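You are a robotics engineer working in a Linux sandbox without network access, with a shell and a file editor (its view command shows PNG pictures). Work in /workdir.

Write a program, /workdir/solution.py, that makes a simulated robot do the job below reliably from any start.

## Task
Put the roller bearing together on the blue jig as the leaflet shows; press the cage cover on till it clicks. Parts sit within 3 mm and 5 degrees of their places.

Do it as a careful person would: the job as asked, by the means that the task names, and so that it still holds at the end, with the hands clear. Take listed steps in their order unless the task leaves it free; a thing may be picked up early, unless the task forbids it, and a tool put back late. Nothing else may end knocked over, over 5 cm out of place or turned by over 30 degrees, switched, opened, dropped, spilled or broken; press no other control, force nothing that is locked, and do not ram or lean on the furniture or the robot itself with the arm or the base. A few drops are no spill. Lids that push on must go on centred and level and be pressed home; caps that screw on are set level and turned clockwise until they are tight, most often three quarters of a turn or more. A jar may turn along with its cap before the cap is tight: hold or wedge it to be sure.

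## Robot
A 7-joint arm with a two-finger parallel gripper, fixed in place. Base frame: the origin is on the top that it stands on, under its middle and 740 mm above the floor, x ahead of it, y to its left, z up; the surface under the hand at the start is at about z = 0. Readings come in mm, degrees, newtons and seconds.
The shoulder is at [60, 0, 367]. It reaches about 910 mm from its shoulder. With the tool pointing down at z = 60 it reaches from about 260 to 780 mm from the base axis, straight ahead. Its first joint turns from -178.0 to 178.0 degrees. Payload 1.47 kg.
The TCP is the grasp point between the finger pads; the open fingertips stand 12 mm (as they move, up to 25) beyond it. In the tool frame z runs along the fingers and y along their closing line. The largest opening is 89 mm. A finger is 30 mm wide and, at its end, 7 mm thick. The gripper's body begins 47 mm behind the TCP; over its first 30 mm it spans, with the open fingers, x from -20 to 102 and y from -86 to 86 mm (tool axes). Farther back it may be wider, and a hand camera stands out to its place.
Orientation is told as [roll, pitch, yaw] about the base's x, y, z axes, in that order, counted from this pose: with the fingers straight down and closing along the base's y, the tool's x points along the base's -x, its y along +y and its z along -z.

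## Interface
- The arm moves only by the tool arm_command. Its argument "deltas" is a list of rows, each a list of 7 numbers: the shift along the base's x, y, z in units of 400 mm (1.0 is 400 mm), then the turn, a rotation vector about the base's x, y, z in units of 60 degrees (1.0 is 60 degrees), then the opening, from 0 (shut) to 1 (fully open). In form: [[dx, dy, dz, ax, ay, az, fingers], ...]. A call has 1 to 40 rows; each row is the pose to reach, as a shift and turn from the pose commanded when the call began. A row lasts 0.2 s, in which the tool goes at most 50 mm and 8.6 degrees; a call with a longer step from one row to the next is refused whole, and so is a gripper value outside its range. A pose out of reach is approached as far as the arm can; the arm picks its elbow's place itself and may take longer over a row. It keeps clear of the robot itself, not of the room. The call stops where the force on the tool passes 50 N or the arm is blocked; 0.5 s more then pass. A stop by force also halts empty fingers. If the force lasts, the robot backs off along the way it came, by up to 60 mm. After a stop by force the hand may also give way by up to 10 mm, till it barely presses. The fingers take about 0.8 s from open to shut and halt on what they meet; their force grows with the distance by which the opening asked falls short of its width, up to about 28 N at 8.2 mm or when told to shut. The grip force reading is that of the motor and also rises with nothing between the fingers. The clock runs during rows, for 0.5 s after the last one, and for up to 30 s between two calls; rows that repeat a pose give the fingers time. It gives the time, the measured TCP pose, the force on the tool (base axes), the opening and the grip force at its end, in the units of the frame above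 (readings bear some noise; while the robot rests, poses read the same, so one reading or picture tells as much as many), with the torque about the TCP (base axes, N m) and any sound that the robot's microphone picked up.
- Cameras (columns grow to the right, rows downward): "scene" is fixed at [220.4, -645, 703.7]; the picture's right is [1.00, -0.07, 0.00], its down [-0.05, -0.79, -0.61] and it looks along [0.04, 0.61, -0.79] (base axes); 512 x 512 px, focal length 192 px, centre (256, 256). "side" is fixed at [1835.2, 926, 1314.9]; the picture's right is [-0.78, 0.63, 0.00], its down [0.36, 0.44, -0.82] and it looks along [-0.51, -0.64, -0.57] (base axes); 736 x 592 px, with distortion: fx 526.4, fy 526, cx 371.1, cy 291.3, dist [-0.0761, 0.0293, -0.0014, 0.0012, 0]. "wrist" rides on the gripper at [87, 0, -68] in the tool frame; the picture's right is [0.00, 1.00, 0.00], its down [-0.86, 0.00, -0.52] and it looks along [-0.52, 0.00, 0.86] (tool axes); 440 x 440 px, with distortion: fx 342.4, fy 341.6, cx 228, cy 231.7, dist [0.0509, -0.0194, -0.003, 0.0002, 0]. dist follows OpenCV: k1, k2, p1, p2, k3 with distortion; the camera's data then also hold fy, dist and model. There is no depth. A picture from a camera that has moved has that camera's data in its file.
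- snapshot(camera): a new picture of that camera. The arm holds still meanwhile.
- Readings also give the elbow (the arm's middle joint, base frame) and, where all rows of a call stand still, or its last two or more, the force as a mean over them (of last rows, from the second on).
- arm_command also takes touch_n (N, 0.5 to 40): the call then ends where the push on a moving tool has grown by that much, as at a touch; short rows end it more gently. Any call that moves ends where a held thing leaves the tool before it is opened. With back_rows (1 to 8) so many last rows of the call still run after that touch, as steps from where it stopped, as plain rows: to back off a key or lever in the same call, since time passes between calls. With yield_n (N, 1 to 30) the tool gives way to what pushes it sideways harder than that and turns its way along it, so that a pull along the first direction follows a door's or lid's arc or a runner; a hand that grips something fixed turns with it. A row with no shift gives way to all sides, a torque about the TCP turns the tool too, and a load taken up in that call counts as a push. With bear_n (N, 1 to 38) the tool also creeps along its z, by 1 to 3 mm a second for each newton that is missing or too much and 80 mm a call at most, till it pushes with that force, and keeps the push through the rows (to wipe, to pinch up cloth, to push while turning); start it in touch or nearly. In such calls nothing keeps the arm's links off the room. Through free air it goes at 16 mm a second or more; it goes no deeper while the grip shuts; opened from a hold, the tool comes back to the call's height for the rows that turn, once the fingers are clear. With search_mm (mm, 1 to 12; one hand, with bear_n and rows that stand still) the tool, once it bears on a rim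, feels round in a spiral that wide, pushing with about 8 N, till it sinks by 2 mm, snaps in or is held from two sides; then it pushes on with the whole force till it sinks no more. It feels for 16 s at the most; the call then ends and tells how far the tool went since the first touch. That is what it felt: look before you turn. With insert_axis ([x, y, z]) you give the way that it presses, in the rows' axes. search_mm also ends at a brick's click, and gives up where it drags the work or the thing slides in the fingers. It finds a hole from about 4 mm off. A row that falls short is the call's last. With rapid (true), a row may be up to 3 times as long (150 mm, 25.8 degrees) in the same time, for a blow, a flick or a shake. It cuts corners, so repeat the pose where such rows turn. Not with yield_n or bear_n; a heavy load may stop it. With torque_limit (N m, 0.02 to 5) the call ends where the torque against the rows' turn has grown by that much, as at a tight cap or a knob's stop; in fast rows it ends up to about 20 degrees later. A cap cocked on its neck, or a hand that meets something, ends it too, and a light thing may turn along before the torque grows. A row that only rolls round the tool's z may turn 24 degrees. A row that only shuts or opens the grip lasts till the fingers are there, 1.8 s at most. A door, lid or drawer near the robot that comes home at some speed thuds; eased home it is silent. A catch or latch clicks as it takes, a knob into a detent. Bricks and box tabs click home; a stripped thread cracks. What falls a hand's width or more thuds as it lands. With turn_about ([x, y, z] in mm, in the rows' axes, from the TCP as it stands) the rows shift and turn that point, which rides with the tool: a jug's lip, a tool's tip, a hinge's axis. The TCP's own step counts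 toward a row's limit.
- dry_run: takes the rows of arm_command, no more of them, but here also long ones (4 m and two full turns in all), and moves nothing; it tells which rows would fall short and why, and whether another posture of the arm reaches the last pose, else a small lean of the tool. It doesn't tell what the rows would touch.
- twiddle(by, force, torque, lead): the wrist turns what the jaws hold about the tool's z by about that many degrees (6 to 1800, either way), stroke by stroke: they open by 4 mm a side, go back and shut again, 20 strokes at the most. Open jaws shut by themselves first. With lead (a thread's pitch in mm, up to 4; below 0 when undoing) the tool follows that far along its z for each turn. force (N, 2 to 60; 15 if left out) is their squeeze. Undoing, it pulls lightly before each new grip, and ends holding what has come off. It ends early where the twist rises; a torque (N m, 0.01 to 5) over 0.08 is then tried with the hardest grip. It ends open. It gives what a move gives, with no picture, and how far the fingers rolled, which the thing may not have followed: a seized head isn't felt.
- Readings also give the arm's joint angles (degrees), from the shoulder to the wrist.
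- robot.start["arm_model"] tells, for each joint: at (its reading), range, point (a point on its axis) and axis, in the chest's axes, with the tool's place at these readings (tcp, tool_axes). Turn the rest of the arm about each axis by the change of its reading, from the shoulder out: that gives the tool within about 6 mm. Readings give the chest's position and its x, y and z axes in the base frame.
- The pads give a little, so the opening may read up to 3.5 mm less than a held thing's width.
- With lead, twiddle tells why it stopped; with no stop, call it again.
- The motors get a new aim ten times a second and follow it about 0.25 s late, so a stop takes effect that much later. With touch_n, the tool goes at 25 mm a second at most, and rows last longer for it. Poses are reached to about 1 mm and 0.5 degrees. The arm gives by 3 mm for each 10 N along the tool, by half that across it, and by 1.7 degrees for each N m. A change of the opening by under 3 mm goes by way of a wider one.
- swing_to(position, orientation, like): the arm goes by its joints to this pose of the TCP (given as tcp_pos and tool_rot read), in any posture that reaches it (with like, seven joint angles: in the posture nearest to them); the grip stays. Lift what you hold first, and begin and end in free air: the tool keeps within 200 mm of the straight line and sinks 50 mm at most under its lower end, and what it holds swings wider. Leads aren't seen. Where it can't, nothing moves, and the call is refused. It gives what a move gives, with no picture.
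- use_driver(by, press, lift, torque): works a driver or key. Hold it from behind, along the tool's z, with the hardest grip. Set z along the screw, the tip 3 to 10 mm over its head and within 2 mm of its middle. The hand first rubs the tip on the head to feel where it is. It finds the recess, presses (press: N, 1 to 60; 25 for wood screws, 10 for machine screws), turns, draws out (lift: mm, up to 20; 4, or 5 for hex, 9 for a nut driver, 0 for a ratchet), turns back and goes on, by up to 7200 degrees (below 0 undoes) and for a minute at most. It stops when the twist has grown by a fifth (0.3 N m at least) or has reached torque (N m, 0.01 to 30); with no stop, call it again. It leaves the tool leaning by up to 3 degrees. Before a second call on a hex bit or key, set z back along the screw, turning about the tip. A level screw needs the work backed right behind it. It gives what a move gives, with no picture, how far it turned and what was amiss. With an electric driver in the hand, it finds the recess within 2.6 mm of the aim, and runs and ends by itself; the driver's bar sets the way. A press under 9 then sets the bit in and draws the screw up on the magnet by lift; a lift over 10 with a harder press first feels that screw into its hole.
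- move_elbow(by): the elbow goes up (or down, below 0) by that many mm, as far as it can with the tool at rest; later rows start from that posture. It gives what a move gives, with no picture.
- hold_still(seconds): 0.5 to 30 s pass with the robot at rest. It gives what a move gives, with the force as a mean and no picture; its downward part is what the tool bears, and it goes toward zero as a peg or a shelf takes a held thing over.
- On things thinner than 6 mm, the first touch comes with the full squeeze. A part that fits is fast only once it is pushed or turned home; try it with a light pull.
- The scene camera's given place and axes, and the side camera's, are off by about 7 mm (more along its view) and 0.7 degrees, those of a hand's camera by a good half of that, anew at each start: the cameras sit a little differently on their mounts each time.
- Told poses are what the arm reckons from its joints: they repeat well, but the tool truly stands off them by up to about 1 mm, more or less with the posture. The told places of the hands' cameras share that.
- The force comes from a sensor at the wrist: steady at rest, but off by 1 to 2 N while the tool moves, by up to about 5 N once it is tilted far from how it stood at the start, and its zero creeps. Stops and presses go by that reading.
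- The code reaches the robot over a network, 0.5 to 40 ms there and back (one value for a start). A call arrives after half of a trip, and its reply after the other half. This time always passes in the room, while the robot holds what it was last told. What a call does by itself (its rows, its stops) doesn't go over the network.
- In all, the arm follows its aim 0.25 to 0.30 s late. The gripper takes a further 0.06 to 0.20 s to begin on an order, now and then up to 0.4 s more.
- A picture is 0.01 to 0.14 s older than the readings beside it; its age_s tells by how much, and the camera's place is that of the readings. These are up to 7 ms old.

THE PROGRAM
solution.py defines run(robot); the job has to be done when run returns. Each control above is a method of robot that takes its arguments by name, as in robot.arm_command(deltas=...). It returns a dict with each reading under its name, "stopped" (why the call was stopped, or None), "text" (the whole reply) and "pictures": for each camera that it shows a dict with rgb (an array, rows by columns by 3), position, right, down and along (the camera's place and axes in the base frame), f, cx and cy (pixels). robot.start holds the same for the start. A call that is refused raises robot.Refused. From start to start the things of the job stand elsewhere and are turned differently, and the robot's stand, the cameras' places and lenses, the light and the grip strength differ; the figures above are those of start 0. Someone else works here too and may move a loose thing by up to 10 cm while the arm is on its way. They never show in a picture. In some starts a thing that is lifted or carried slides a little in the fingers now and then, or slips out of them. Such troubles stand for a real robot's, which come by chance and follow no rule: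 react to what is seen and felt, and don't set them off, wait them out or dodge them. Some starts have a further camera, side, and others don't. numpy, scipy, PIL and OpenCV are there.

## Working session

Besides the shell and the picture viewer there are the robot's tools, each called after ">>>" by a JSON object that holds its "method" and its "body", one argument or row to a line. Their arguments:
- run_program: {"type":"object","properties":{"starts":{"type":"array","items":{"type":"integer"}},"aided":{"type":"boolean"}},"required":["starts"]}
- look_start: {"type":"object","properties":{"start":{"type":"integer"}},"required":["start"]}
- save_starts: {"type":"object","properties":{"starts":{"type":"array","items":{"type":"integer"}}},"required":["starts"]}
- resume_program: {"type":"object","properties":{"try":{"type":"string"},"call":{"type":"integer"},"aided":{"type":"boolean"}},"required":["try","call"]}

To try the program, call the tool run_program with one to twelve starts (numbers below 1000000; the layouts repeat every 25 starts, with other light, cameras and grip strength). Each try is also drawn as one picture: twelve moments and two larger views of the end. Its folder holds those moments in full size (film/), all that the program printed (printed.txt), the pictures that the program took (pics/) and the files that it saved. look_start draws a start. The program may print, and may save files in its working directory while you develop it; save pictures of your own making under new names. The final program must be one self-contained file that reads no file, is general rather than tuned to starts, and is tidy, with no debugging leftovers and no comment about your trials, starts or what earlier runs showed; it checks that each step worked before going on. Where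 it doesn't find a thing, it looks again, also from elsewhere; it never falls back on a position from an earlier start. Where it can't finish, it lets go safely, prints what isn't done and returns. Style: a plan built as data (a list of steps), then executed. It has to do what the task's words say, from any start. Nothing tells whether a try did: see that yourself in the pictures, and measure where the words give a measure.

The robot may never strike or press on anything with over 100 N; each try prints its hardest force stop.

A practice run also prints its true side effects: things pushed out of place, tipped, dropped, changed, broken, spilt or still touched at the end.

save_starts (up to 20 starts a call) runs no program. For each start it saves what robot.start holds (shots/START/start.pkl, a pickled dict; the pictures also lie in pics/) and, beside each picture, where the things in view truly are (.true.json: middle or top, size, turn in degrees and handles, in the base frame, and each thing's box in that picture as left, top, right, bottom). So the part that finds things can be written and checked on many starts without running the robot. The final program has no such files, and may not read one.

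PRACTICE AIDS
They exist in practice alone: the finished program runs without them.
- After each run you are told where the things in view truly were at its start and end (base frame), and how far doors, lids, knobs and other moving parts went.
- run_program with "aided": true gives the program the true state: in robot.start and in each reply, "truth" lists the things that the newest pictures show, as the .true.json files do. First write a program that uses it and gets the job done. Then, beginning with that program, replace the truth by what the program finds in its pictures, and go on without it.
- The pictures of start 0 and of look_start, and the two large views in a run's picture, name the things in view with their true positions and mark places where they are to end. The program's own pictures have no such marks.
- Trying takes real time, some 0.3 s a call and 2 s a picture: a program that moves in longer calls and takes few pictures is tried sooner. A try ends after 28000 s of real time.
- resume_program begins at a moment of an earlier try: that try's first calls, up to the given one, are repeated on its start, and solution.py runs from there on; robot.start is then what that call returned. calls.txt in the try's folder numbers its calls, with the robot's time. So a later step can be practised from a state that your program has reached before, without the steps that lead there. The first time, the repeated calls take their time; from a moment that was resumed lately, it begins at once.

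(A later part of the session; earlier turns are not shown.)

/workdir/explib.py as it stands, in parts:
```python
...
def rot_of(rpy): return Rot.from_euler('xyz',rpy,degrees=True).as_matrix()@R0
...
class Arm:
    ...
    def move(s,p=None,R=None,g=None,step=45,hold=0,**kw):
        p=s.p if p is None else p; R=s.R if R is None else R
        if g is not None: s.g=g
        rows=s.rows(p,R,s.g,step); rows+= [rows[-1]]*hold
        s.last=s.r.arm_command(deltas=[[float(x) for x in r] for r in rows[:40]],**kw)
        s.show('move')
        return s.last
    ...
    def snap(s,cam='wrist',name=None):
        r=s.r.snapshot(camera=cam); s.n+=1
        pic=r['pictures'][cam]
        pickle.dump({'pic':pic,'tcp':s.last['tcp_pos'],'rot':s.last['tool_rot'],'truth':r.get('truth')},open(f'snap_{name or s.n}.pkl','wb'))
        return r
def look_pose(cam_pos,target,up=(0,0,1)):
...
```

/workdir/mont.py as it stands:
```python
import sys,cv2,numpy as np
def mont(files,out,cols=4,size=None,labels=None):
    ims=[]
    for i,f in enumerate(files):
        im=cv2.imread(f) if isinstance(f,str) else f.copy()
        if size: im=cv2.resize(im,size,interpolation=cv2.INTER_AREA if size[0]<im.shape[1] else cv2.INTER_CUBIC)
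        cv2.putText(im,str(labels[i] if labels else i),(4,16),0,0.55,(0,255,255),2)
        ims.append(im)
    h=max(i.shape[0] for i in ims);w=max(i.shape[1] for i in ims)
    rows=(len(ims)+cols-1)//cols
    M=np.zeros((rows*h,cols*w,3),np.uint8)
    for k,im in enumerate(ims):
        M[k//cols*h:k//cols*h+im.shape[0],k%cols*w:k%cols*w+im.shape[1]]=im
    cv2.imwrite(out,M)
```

```bash
cd /workdir; ls -R runs | head -80; cat runs/003_start1/printed.txt | cut -c1-900 | head -30; cat runs/003_start1/calls.txt
```

```text
runs:
003_start1

runs/003_start1:
calls.txt
film
film.png
pics
printed.txt
snap_1.pkl
snap_2.pkl
snap_3.pkl
snap_4.pkl
snap_5.pkl
snap_6.pkl
snap_7.pkl
solution.py

runs/003_start1/film:
00_0s.png
01_0s.png
02_6s.png
03_6s.png
04_6s.png
05_12s.png
06_12s.png
07_17s.png
08_17s.png
09_17s.png
10_17s.png
11_17s.png

runs/003_start1/pics:
000_scene.json
000_scene.png
000_side.json
000_side.png
000_wrist.json
000_wrist.png
005_wrist.json
005_wrist.png
007_wrist.json
007_wrist.png
009_wrist.json
009_wrist.png
012_wrist.json
012_wrist.png
014_wrist.json
014_wrist.png
016_wrist.json
016_wrist.png
019_wrist.json
019_wrist.png
[{'name': 'flat steel ring', 'centre': [614.0, -258.0, 21.0], 'size': [65.0, 65.0, 5.0], 'yaw': 1.0, 'tilt': 0, 'foot_top_z': [18.0, 23.0]}, {'name': 'pronged cage', 'centre': [325.0, -104.0, 11.0], 'size': [87.0, 87.0, 22.0], 'yaw': -83.0, 'tilt': 0, 'foot_top_z': [0.0, 22.0]}, {'name': 'ribbed inner ring', 'centre': [458.0, -386.0, 11.0], 'size': [65.0, 65.0, 22.0], 'yaw': 164.0, 'tilt': 0, 'foot_top_z': [0.0, 22.0]}, {'name': 'large outer ring', 'centre': [672.0, -107.0, 14.0], 'size': [110.0, 110.0, 27.0], 'yaw': -66.0, 'tilt': 0, 'foot_top_z': [0.0, 27.0]}, {'name': 'bearing roller', 'centre': [410.0, -123.0, 9.0], 'size': [18.0, 18.0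, 17.0], 'yaw': -40.0, 'tilt': 0, 'foot_top_z': [0.0, 17.0]}, {'name': 'bearing roller', 'centre': [509.0, -126.0, 9.0], 'size': [18.0, 18.0, 17.0], 'yaw': -179.0, 'tilt': 0, 'foot_top_z': [0.0, 17.0]}, {'name': 'cage cover', 'centre': [729.0, -256.0, 2
['Refused', '__class__', '__delattr__', '__dict__', '__dir__', '__doc__', '__eq__', '__firstlineno__', '__format__', '__ge__', '__getattr__', '__getattribute__', '__getstate__', '__gt__', '__hash__', '__init__', '__init_subclass__', '__le__', '__lt__', '__module__', '__ne__', '__new__', '__reduce__', '__reduce_ex__', '__repr__', '__setattr__', '__sizeof__', '__static_attributes__', '__str__', '__subclasshook__', '__weakref__', '_answer', '_n', 'start']
move 1.2 [450.0, -150.0, 380.0] [-0.1, 0.0, -0.1] F [-0.1, 0.2, -0.3] T [-0.03, -0.01, 0.0] w 88.8 0.0 J [-110.8, -48.3, 65.1, 117.2, 42.6, 88.4, 123.1] None {"joints allow a turn about the tool's z of": [70.0, -330.0]} []
t: 1.2
tcp_pos: [450.0, -150.0, 380.0]
tool_rot: [-0.1, 0.0, -0.1]
ft_force: [-0.1, 0.2, -0.3]
torque: [-0.03, -0.01, 0.0]
grip_width: 88.8
grip_force: 0.0
joint angles: [-110.8, -48.3, 65.1, 117.2, 42.6, 88.4, 123.1]
elbow: [177.0, 174.0, 578.9]
joints allow a turn about the tool's z of: [70.0, -330.0]
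chest position: [-0.0, -0.1, 367.1]
chest axes: [[1.0, 0.0, 0.0], [0.0, 1.0, 0.0], [0.0, 0.0, 1.0]]
move 4.2 [449.9, -150.1, 379.6] [0.2, 0.1, 90.1] F [0.0, -0.3, -0.2] T [0.04, 0.0, 0.0] w 88.8 0.0 J [-95.0, -29.0, 61.5, 119.2, 25.8, 77.1, 46.9] None {"joints allow a turn about the tool's z of": [160.0, -240.0]} []
move 5.9 [453.2, -121.9, 305.7] [-0.2, -25.2, 90.2] F [0.1, 0.5, 0.4] T [-0.09, 0.02, 0.01] w 88.8 0.1 J [-104.4, -3.4, 74.3, 122.0, 26.0, 74.1, 48.8] None {'mean force': [0.39, 0.22, 0.11], "joints allow a turn about the tool's z of": [150.0, -220.0]} []
move 7.7 [353.3, -21.8, 270.7] [0.0, -27.9, 89.8] F [0.1, 0.3, 0.7] T [-0.09, 0.02, 0.0] w 88.8 0.1 J [-81.5, -38.6, 52.0, 147.5, 49.8, 86.2, 32.5] None {'mean force': [-0.2, 0.77, 0.49], "joints allow a turn about the tool's z of": [160.0, -220.0]} []
move 9.7 [553.1, -21.5, 270.6] [0.1, -27.9, 89.8] F [-0.1, 0.1, 0.6] T [-0.07, -0.01, -0.01] w 88.8 0.0 J [-136.0, -27.8, 112.7, 110.3, 52.0, 79.6, 46.8] None {'mean force': [0.94, 0.47, 0.69], "joints allow a turn about the tool's z of": [140.0, -230.0]} []
move 11.6 [352.8, -32.6, 172.4] [0.1, -23.6, 90.1] F [0.1, 0.2, 0.5] T [-0.06, 0.02, 0.01] w 88.8 0.1 J [-86.6, -23.9, 67.8, 154.3, 52.7, 60.3, 29.9] None {'mean force': [-0.22, 0.18, 0.33], "joints allow a turn about the tool's z of": [160.0, -210.0]} []
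move 13.6 [553.0, -32.4, 172.3] [-0.1, -23.4, 90.1] F [0.2, 0.1, 0.6] T [-0.06, 0.02, 0.01] w 88.8 0.0 J [-141.8, -36.1, 122.2, 114.4, 58.3, 68.6, 39.5] None {'mean force': [0.76, 0.32, 0.49], "joints allow a turn about the tool's z of": [140.0, -220.0]} []
move 15.2 [452.8, -33.0, 173.5] [-0.1, -23.9, 90.0] F [0.2, 0.0, 0.4] T [-0.04, 0.03, 0.01] w 88.8 0.1 J [-125.4, -19.7, 108.6, 136.1, 51.0, 58.5, 37.1] None {'mean force': [-0.39, 0.2, 0.44], "joints allow a turn about the tool's z of": [150.0, -220.0]} []
move 16.8 [453.2, -21.5, 270.4] [0.1, -27.8, 89.9] F [0.4, 0.5, 0.3] T [-0.09, 0.06, 0.03] w 88.8 0.0 J [-93.8, -15.6, 73.1, 131.8, 42.9, 71.8, 46.4] None {'mean force': [-0.31, 0.71, 1.04], "joints allow a turn about the tool's z of": [140.0, -220.0]} []
taken
[{'name': 'flat steel ring', 'centre': [614.0, -258.0, 21.0], 'size': [65.0, 65.0, 5.0], 'yaw': 1.0, 'tilt': 0, 'foot_top_z': [18.0, 23.0]}, {'name': 'pronged cage', 'centre': [325.0, -104.0, 11.0], 'size': [87.0, 87.0, 22.0], 'yaw': -83.0, 'tilt': 0, 'foot_top_z': [0.0, 22.0]}, {'name': 'ribbed inner ring', 'centre': [458.0, -386.0, 11.0], 'size': [65.0, 65.0, 22.0], 'yaw': 164.0, 'tilt': 0, 'foot_top_z': [0.0, 22.0]}, {'name': 'large outer ring', 'centre': [672.0, -107.0, 14.0], 'size': [110.0, 110.0, 27.0], 'yaw': -66.0, 'tilt': 0, 'foot_top_z': [0.0, 27.0]}, {'name': 'cage cover', 'centre': [729.0, -256.0, 20.0], 'size': [87.0, 87.0, 5.0], 'yaw': 1.0, 'tilt': 0, 'foot_top_z': [18.0, 23.0]}, {'name': 'leaflet', 'centre': [453.0, 92.0, 133.0], 'size': [420.0, 193.0, 265.0], 'yaw': -2.0, 'tilt': 0, 'foot_top_z': [0.0, 265.0]}, {'name': 'ring rest', 'centre': [679.0, -257.0, 9.0], 'size'
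1 1.2 s arm_command
2 4.2 s arm_command
3 5.9 s arm_command
4 5.9 s snapshot
5 7.7 s arm_command
6 7.7 s snapshot
7 9.7 s arm_command
8 9.7 s snapshot
9 11.6 s arm_command
10 11.7 s snapshot
11 13.6 s arm_command
12 13.7 s snapshot
13 15.2 s arm_command
14 15.2 s snapshot
15 16.8 s arm_command
16 16.8 s snapshot
```

```bash
cd /workdir; python3 -c "
from mont import *
import glob
fs=sorted(glob.glob('runs/003_start1/pics/0*_wrist.png'))[1:]
mont([cv2.resize(cv2.imread(f),None,fx=2,fy=2,interpolation=cv2.INTER_CUBIC) for f in fs[:4]],'v/l0.png',2)
mont([cv2.resize(cv2.imread(f),None,fx=2,fy=2,interpolation=cv2.INTER_CUBIC) for f in fs[4:]],'v/l1.png',2)
"
```

```text
(no output)
```

View /workdir/v/l0.png

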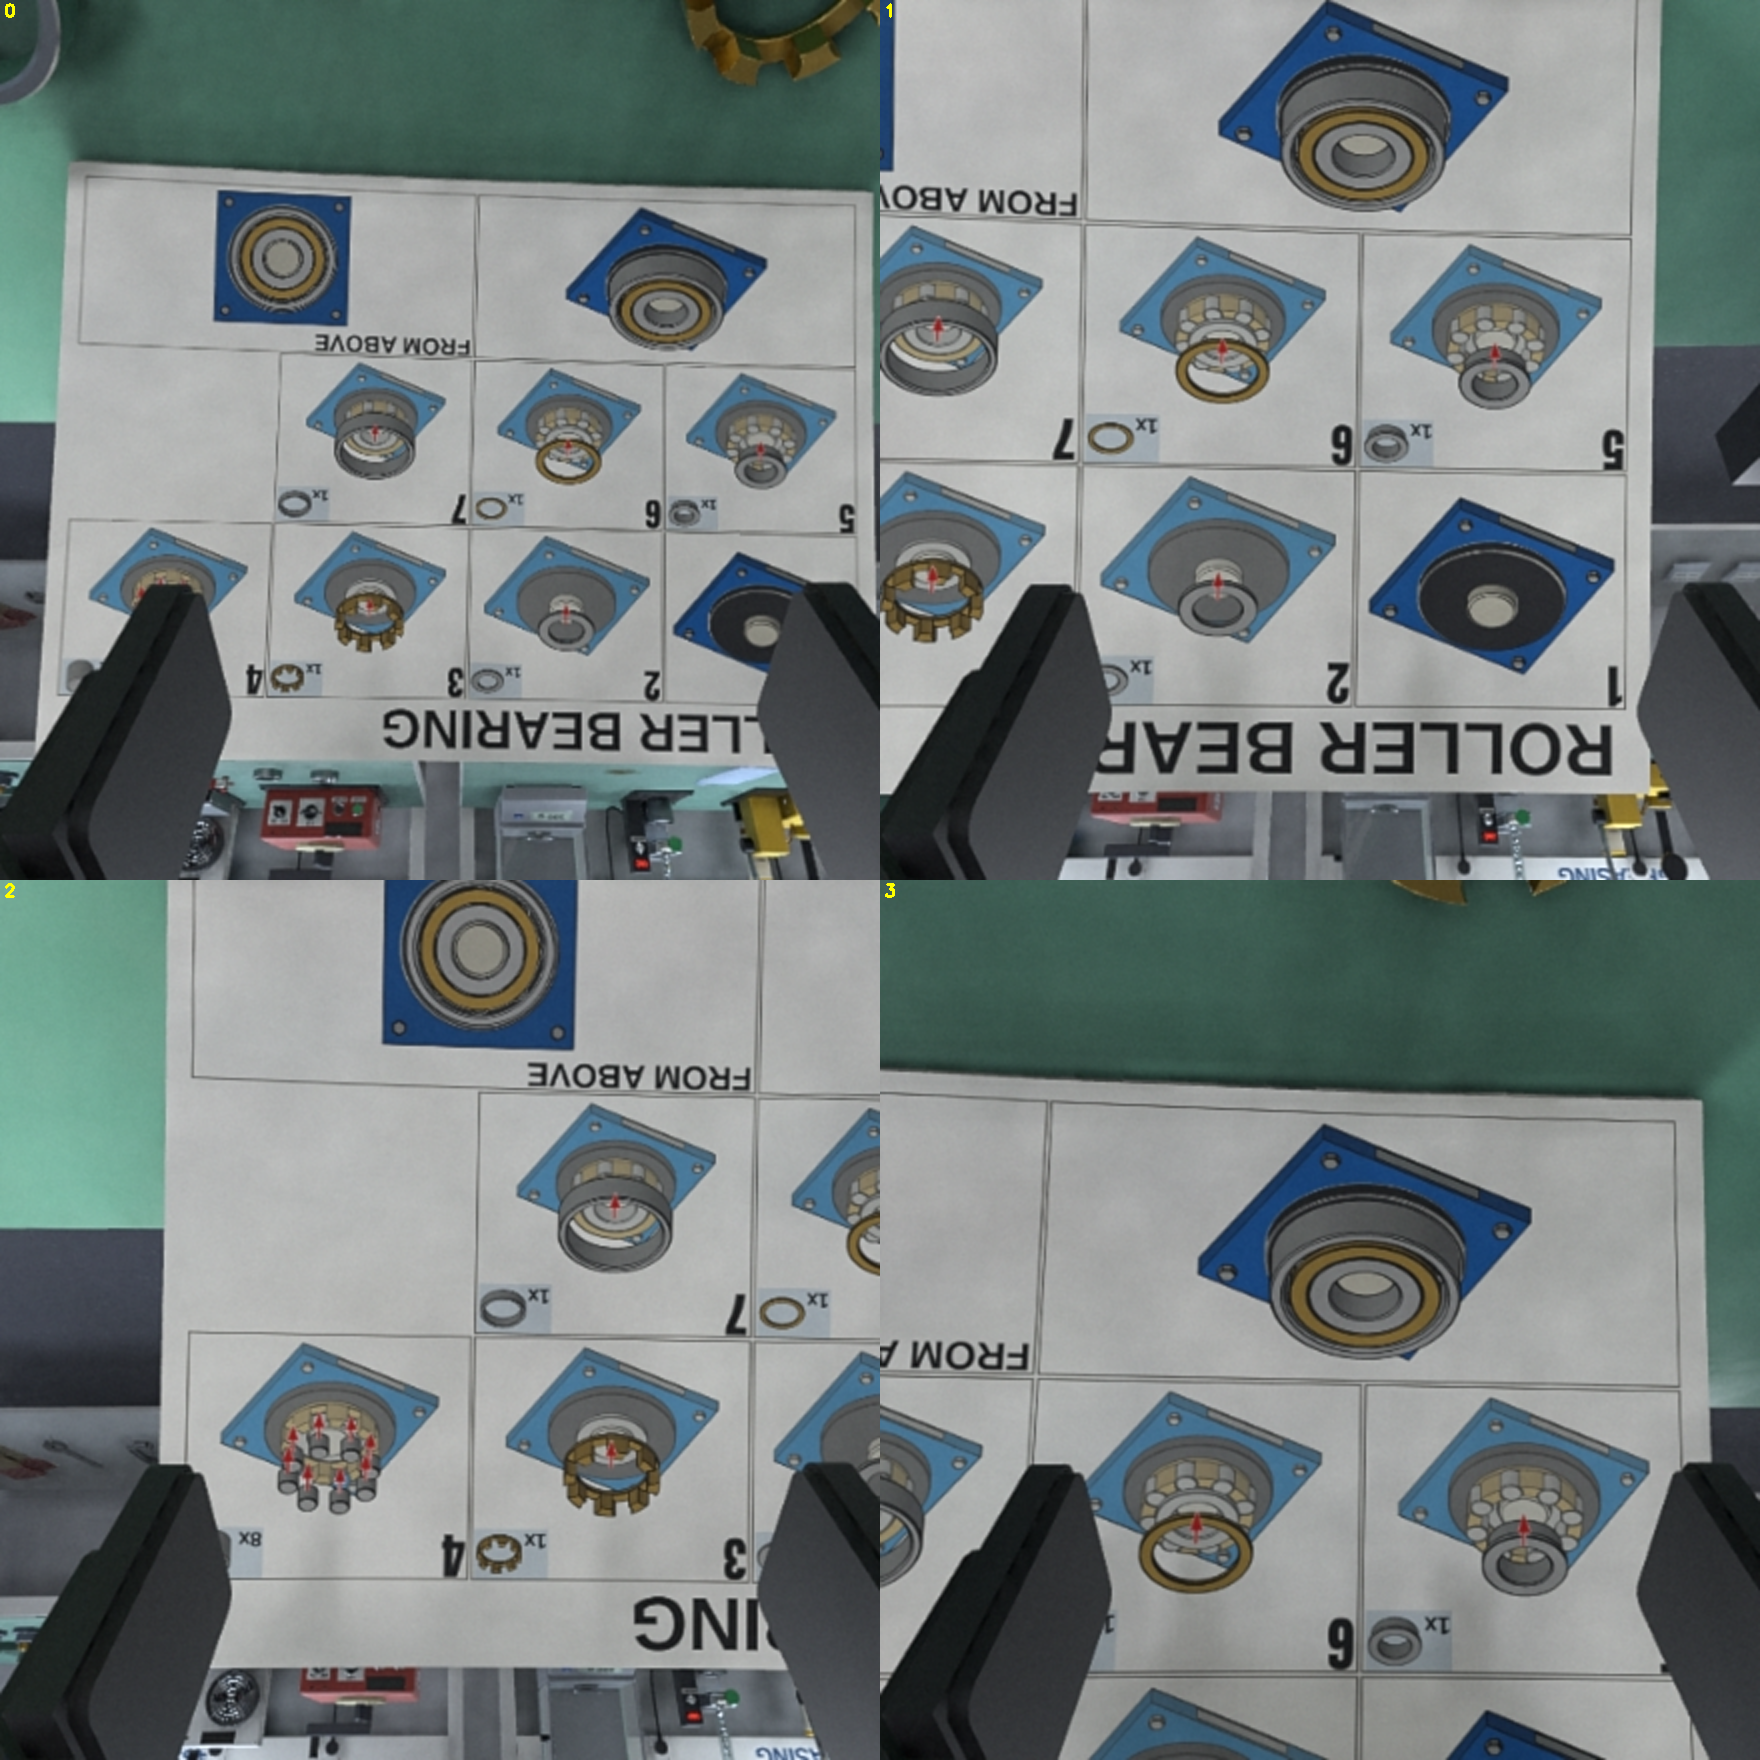

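```bash
cd /workdir; cat explib.py > solution.py; cat >> solution.py <<'E'
def run(robot):
    a=Arm(robot)
    a.move([450,-250,250],rot_of([0,0,0]))
    def view(t,d,elev,yaw,name):
        t=np.array(t,float); e=np.radians(elev); y=np.radians(yaw)
        h=np.array([np.cos(y),np.sin(y),0])
        c=t-d*(np.cos(e)*h-np.sin(e)*np.array([0,0,1.]))
        p,R=look_pose(c,t,up=h if elev>60 else (0,0,1))
        if a.p[2]<120: a.move(a.p+[0,0,80])
        a.move(p+[0,0,60],R)
        a.move(p,R,hold=2)
        a.snap(name=name)
    view((460,-260,20),220,90,0,'jig_top')
    view((460,-260,20),170,59,0,'jig_59')
    view((460,-260,20),200,35,0,'jig_35')
    view((325,-104,20),150,90,0,'cage_top')
    view((325,-104,20),150,59,0,'cage_59')
    view((325,-104,20),170,35,-45,'cage_35')
    view((458,-386,20),140,90,0,'in_top')
    view((458,-386,20),140,59,0,'in_59')
    view((458,-386,10),180,30,-45,'in_30')
    view((672,-107,20),160,90,0,'out_top')
    view((672,-107,20),160,59,0,'out_59')
    view((672,-107,10),200,35,0,'out_35')
    view((614,-258,20),150,90,0,'flat_top')
    view((614,-258,20),170,40,0,'flat_40')
    view((729,-256,20),150,90,0,'cov_top')
    view((729,-256,20),170,40,0,'cov_40')
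    view((679,-256,20),220,35,-60,'rest_35')
    view((509,-126,10),140,59,0,'rol_59')
E
```

```text
(no output)
```

>>> {"method": "run_program", "body": {
  "starts": [1],
  "aided": true
}}

```text
start 1: the program ran to its end; ended at 69 s after 66 calls; force stops 0; side effects: none; picture: runs/004_start1/film.png
truly, at the start (base frame, mm): flat steel ring middle [614.0, -258.0, 21.0], turned 1.0 degrees; pronged cage middle [325.0, -104.0, 11.0], turned -83.0 degrees; ribbed inner ring middle [458.0, -386.0, 11.0], turned 164.0 degrees; large outer ring middle [672.0, -107.0, 14.0], turned -66.0 degrees; bearing roller middle [410.0, -123.0, 9.0], turned -40.0 degrees; bearing roller middle [509.0, -126.0, 9.0], turned -179.0 degrees; cage cover middle [729.0, -256.0, 20.0], turned 1.0 degrees; leaflet middle [453.0, 92.0, 133.0], turned -2.0 degrees; ring rest middle [679.0, -257.0, 9.0], turned 1.0 degrees; shallow tray middle [201.0, -259.0, 6.0], turned -3.0 degrees
truly, at the end (base frame, mm): flat steel ring middle [614.0, -258.0, 21.0], turned 1.0 degrees; pronged cage middle [325.0, -104.0, 11.0], turned -83.0 degrees; ribbed inner ring middle [458.0, -386.0, 11.0], turned 164.0 degrees; large outer ring middle [672.0, -107.0, 14.0], turned -66.0 degrees; bearing roller middle [509.0, -126.0, 9.0], turned -179.0 degrees; cage cover middle [729.0, -256.0, 20.0], turned 1.0 degrees; ring rest middle [679.0, -257.0, 9.0], turned 1.0 degrees; leaflet middle [453.0, 92.0, 133.0], turned -2.0 degrees; shallow tray middle [201.0, -259.0, 6.0], turned -3.0 degrees
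 {'out of reach, approached as far as the arm can': 'row 4 (row 4: joint 1 at its end (1 is at the shoulder); short by 9.0 mm and 2.0 degrees)', "joints allow a turn about the tool's z of": [30.0, -310.0]} []
move 58.5 [682.8, -256.1, 147.3] [-0.1, 7.3, -0.2] F [-0.1, -0.1, 0.2] T [0.01, -0.02, -0.01] w 88.8 0.0 J [-175.2, -85.3, 93.6, 47.7, 79.1, 95.9, 137.1] None {'out of reach, approached as far as the arm can': 'row 1 (row 1: joint 1 at its end (1 is at the shoulder); short by 39.0 mm and 8.0 degrees)', "joints allow a turn about the tool's z of": [30.0, -310.0]} []
move 59.9 [703.0, -256.7, 153.8] [0.0, -18.4, 0.3] F [0.1, 0.0, 0.0] T [-0.01, 0.01, -0.01] w 88.8 0.0 J [-157.5, -83.1, 96.1, 82.3, 98.6, 75.9, 117.9] None {"joints allow a turn about the tool's z of": [50.0, -300.0]} []
move 61.3 [703.4, -255.0, 92.4] [-0.3, -18.8, -0.1] F [-0.1, 0.1, 0.1] T [-0.01, 0.0, 0.0] w 88.8 0.1 J [-157.7, -87.3, 100.9, 81.9, 102.6, 70.2, 116.8] None {'mean force': [0.2, 0.01, -0.33], "joints allow a turn about the tool's z of": [60.0, -300.0]} []
move 62.4 [703.5, -255.4, 173.1] [-0.3, -18.8, -0.1] F [0.3, 0.1, 0.3] T [-0.01, 0.06, -0.01] w 88.8 0.1 J [-156.6, -82.1, 94.3, 83.1, 98.0, 77.0, 118.7] None {"joints allow a turn about the tool's z of": [50.0, -300.0]} []
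move 64.5 [650.1, -200.7, 178.1] [0.0, -23.6, -52.1] F [-0.2, -0.3, -0.4] T [0.03, -0.03, 0.02] w 88.8 0.0 J [-133.0, -88.1, 90.4, 103.5, 90.2, 65.6, 175.2] None {'out of reach, approached as far as the arm can': 'row 8 (row 8: joint 7 at its end (1 is at the shoulder); short by 12.0 mm and 8.0 degrees)', "joints allow a turn about the tool's z of": [0.0, -350.0]} []
move 65.3 [649.9, -200.2, 175.3] [0.1, -23.6, -52.0] F [-0.2, -0.3, -0.5] T [0.01, -0.05, 0.02] w 88.8 0.0 J [-132.9, -87.1, 91.4, 103.7, 89.6, 64.4, 175.0] None {'out of reach, approached as far as the arm can': 'row 1 (row 1: joint 7 at its end (1 is at the shoulder); short by 27.0 mm and 4.0 degrees)', "joints allow a turn about the tool's z of": [0.0, -350.0]} []
move 67.5 [523.7, -126.0, 122.0] [-0.2, 0.3, 0.1] F [0.2, 0.3, 0.1] T [-0.05, 0.02, 0.01] w 88.8 0.0 J [-124.6, -77.6, 96.0, 119.5, 81.7, 78.8, 117.4] None {"joints allow a turn about the tool's z of": [50.0, -330.0]} []
move 68.8 [523.2, -126.4, 61.9] [0.0, -0.1, -0.4] F [0.1, 0.1, 0.1] T [-0.02, 0.02, -0.01] w 88.8 0.0 J [-126.3, -81.7, 103.0, 118.6, 88.8, 74.6, 116.6] None {'mean force': [0.28, -0.24, -0.32], "joints allow a turn about the tool's z of": [50.0, -290.0]} []
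```

```bash
cd /workdir; cat > sv.py <<'E'
from mont import *
import pickle,sys
run=sys.argv[1]; names=sys.argv[3:]
ims=[cv2.resize(pickle.load(open(f'runs/{run}/snap_{n}.pkl','rb'))['pic']['rgb'][:,:,::-1].copy(),None,fx=1.5,fy=1.5,interpolation=cv2.INTER_CUBIC) for n in names]
mont(ims,sys.argv[2],3,labels=names)
E
python3 sv.py 004_start1 v/a.png jig_top jig_59 jig_35 cage_top cage_59 cage_35 in_top in_59 in_30;python3 sv.py 004_start1 v/b.png out_top out_59 out_35 flat_top flat_40 cov_top cov_40 rest_35 rol_59
```

```text
(no output)
```

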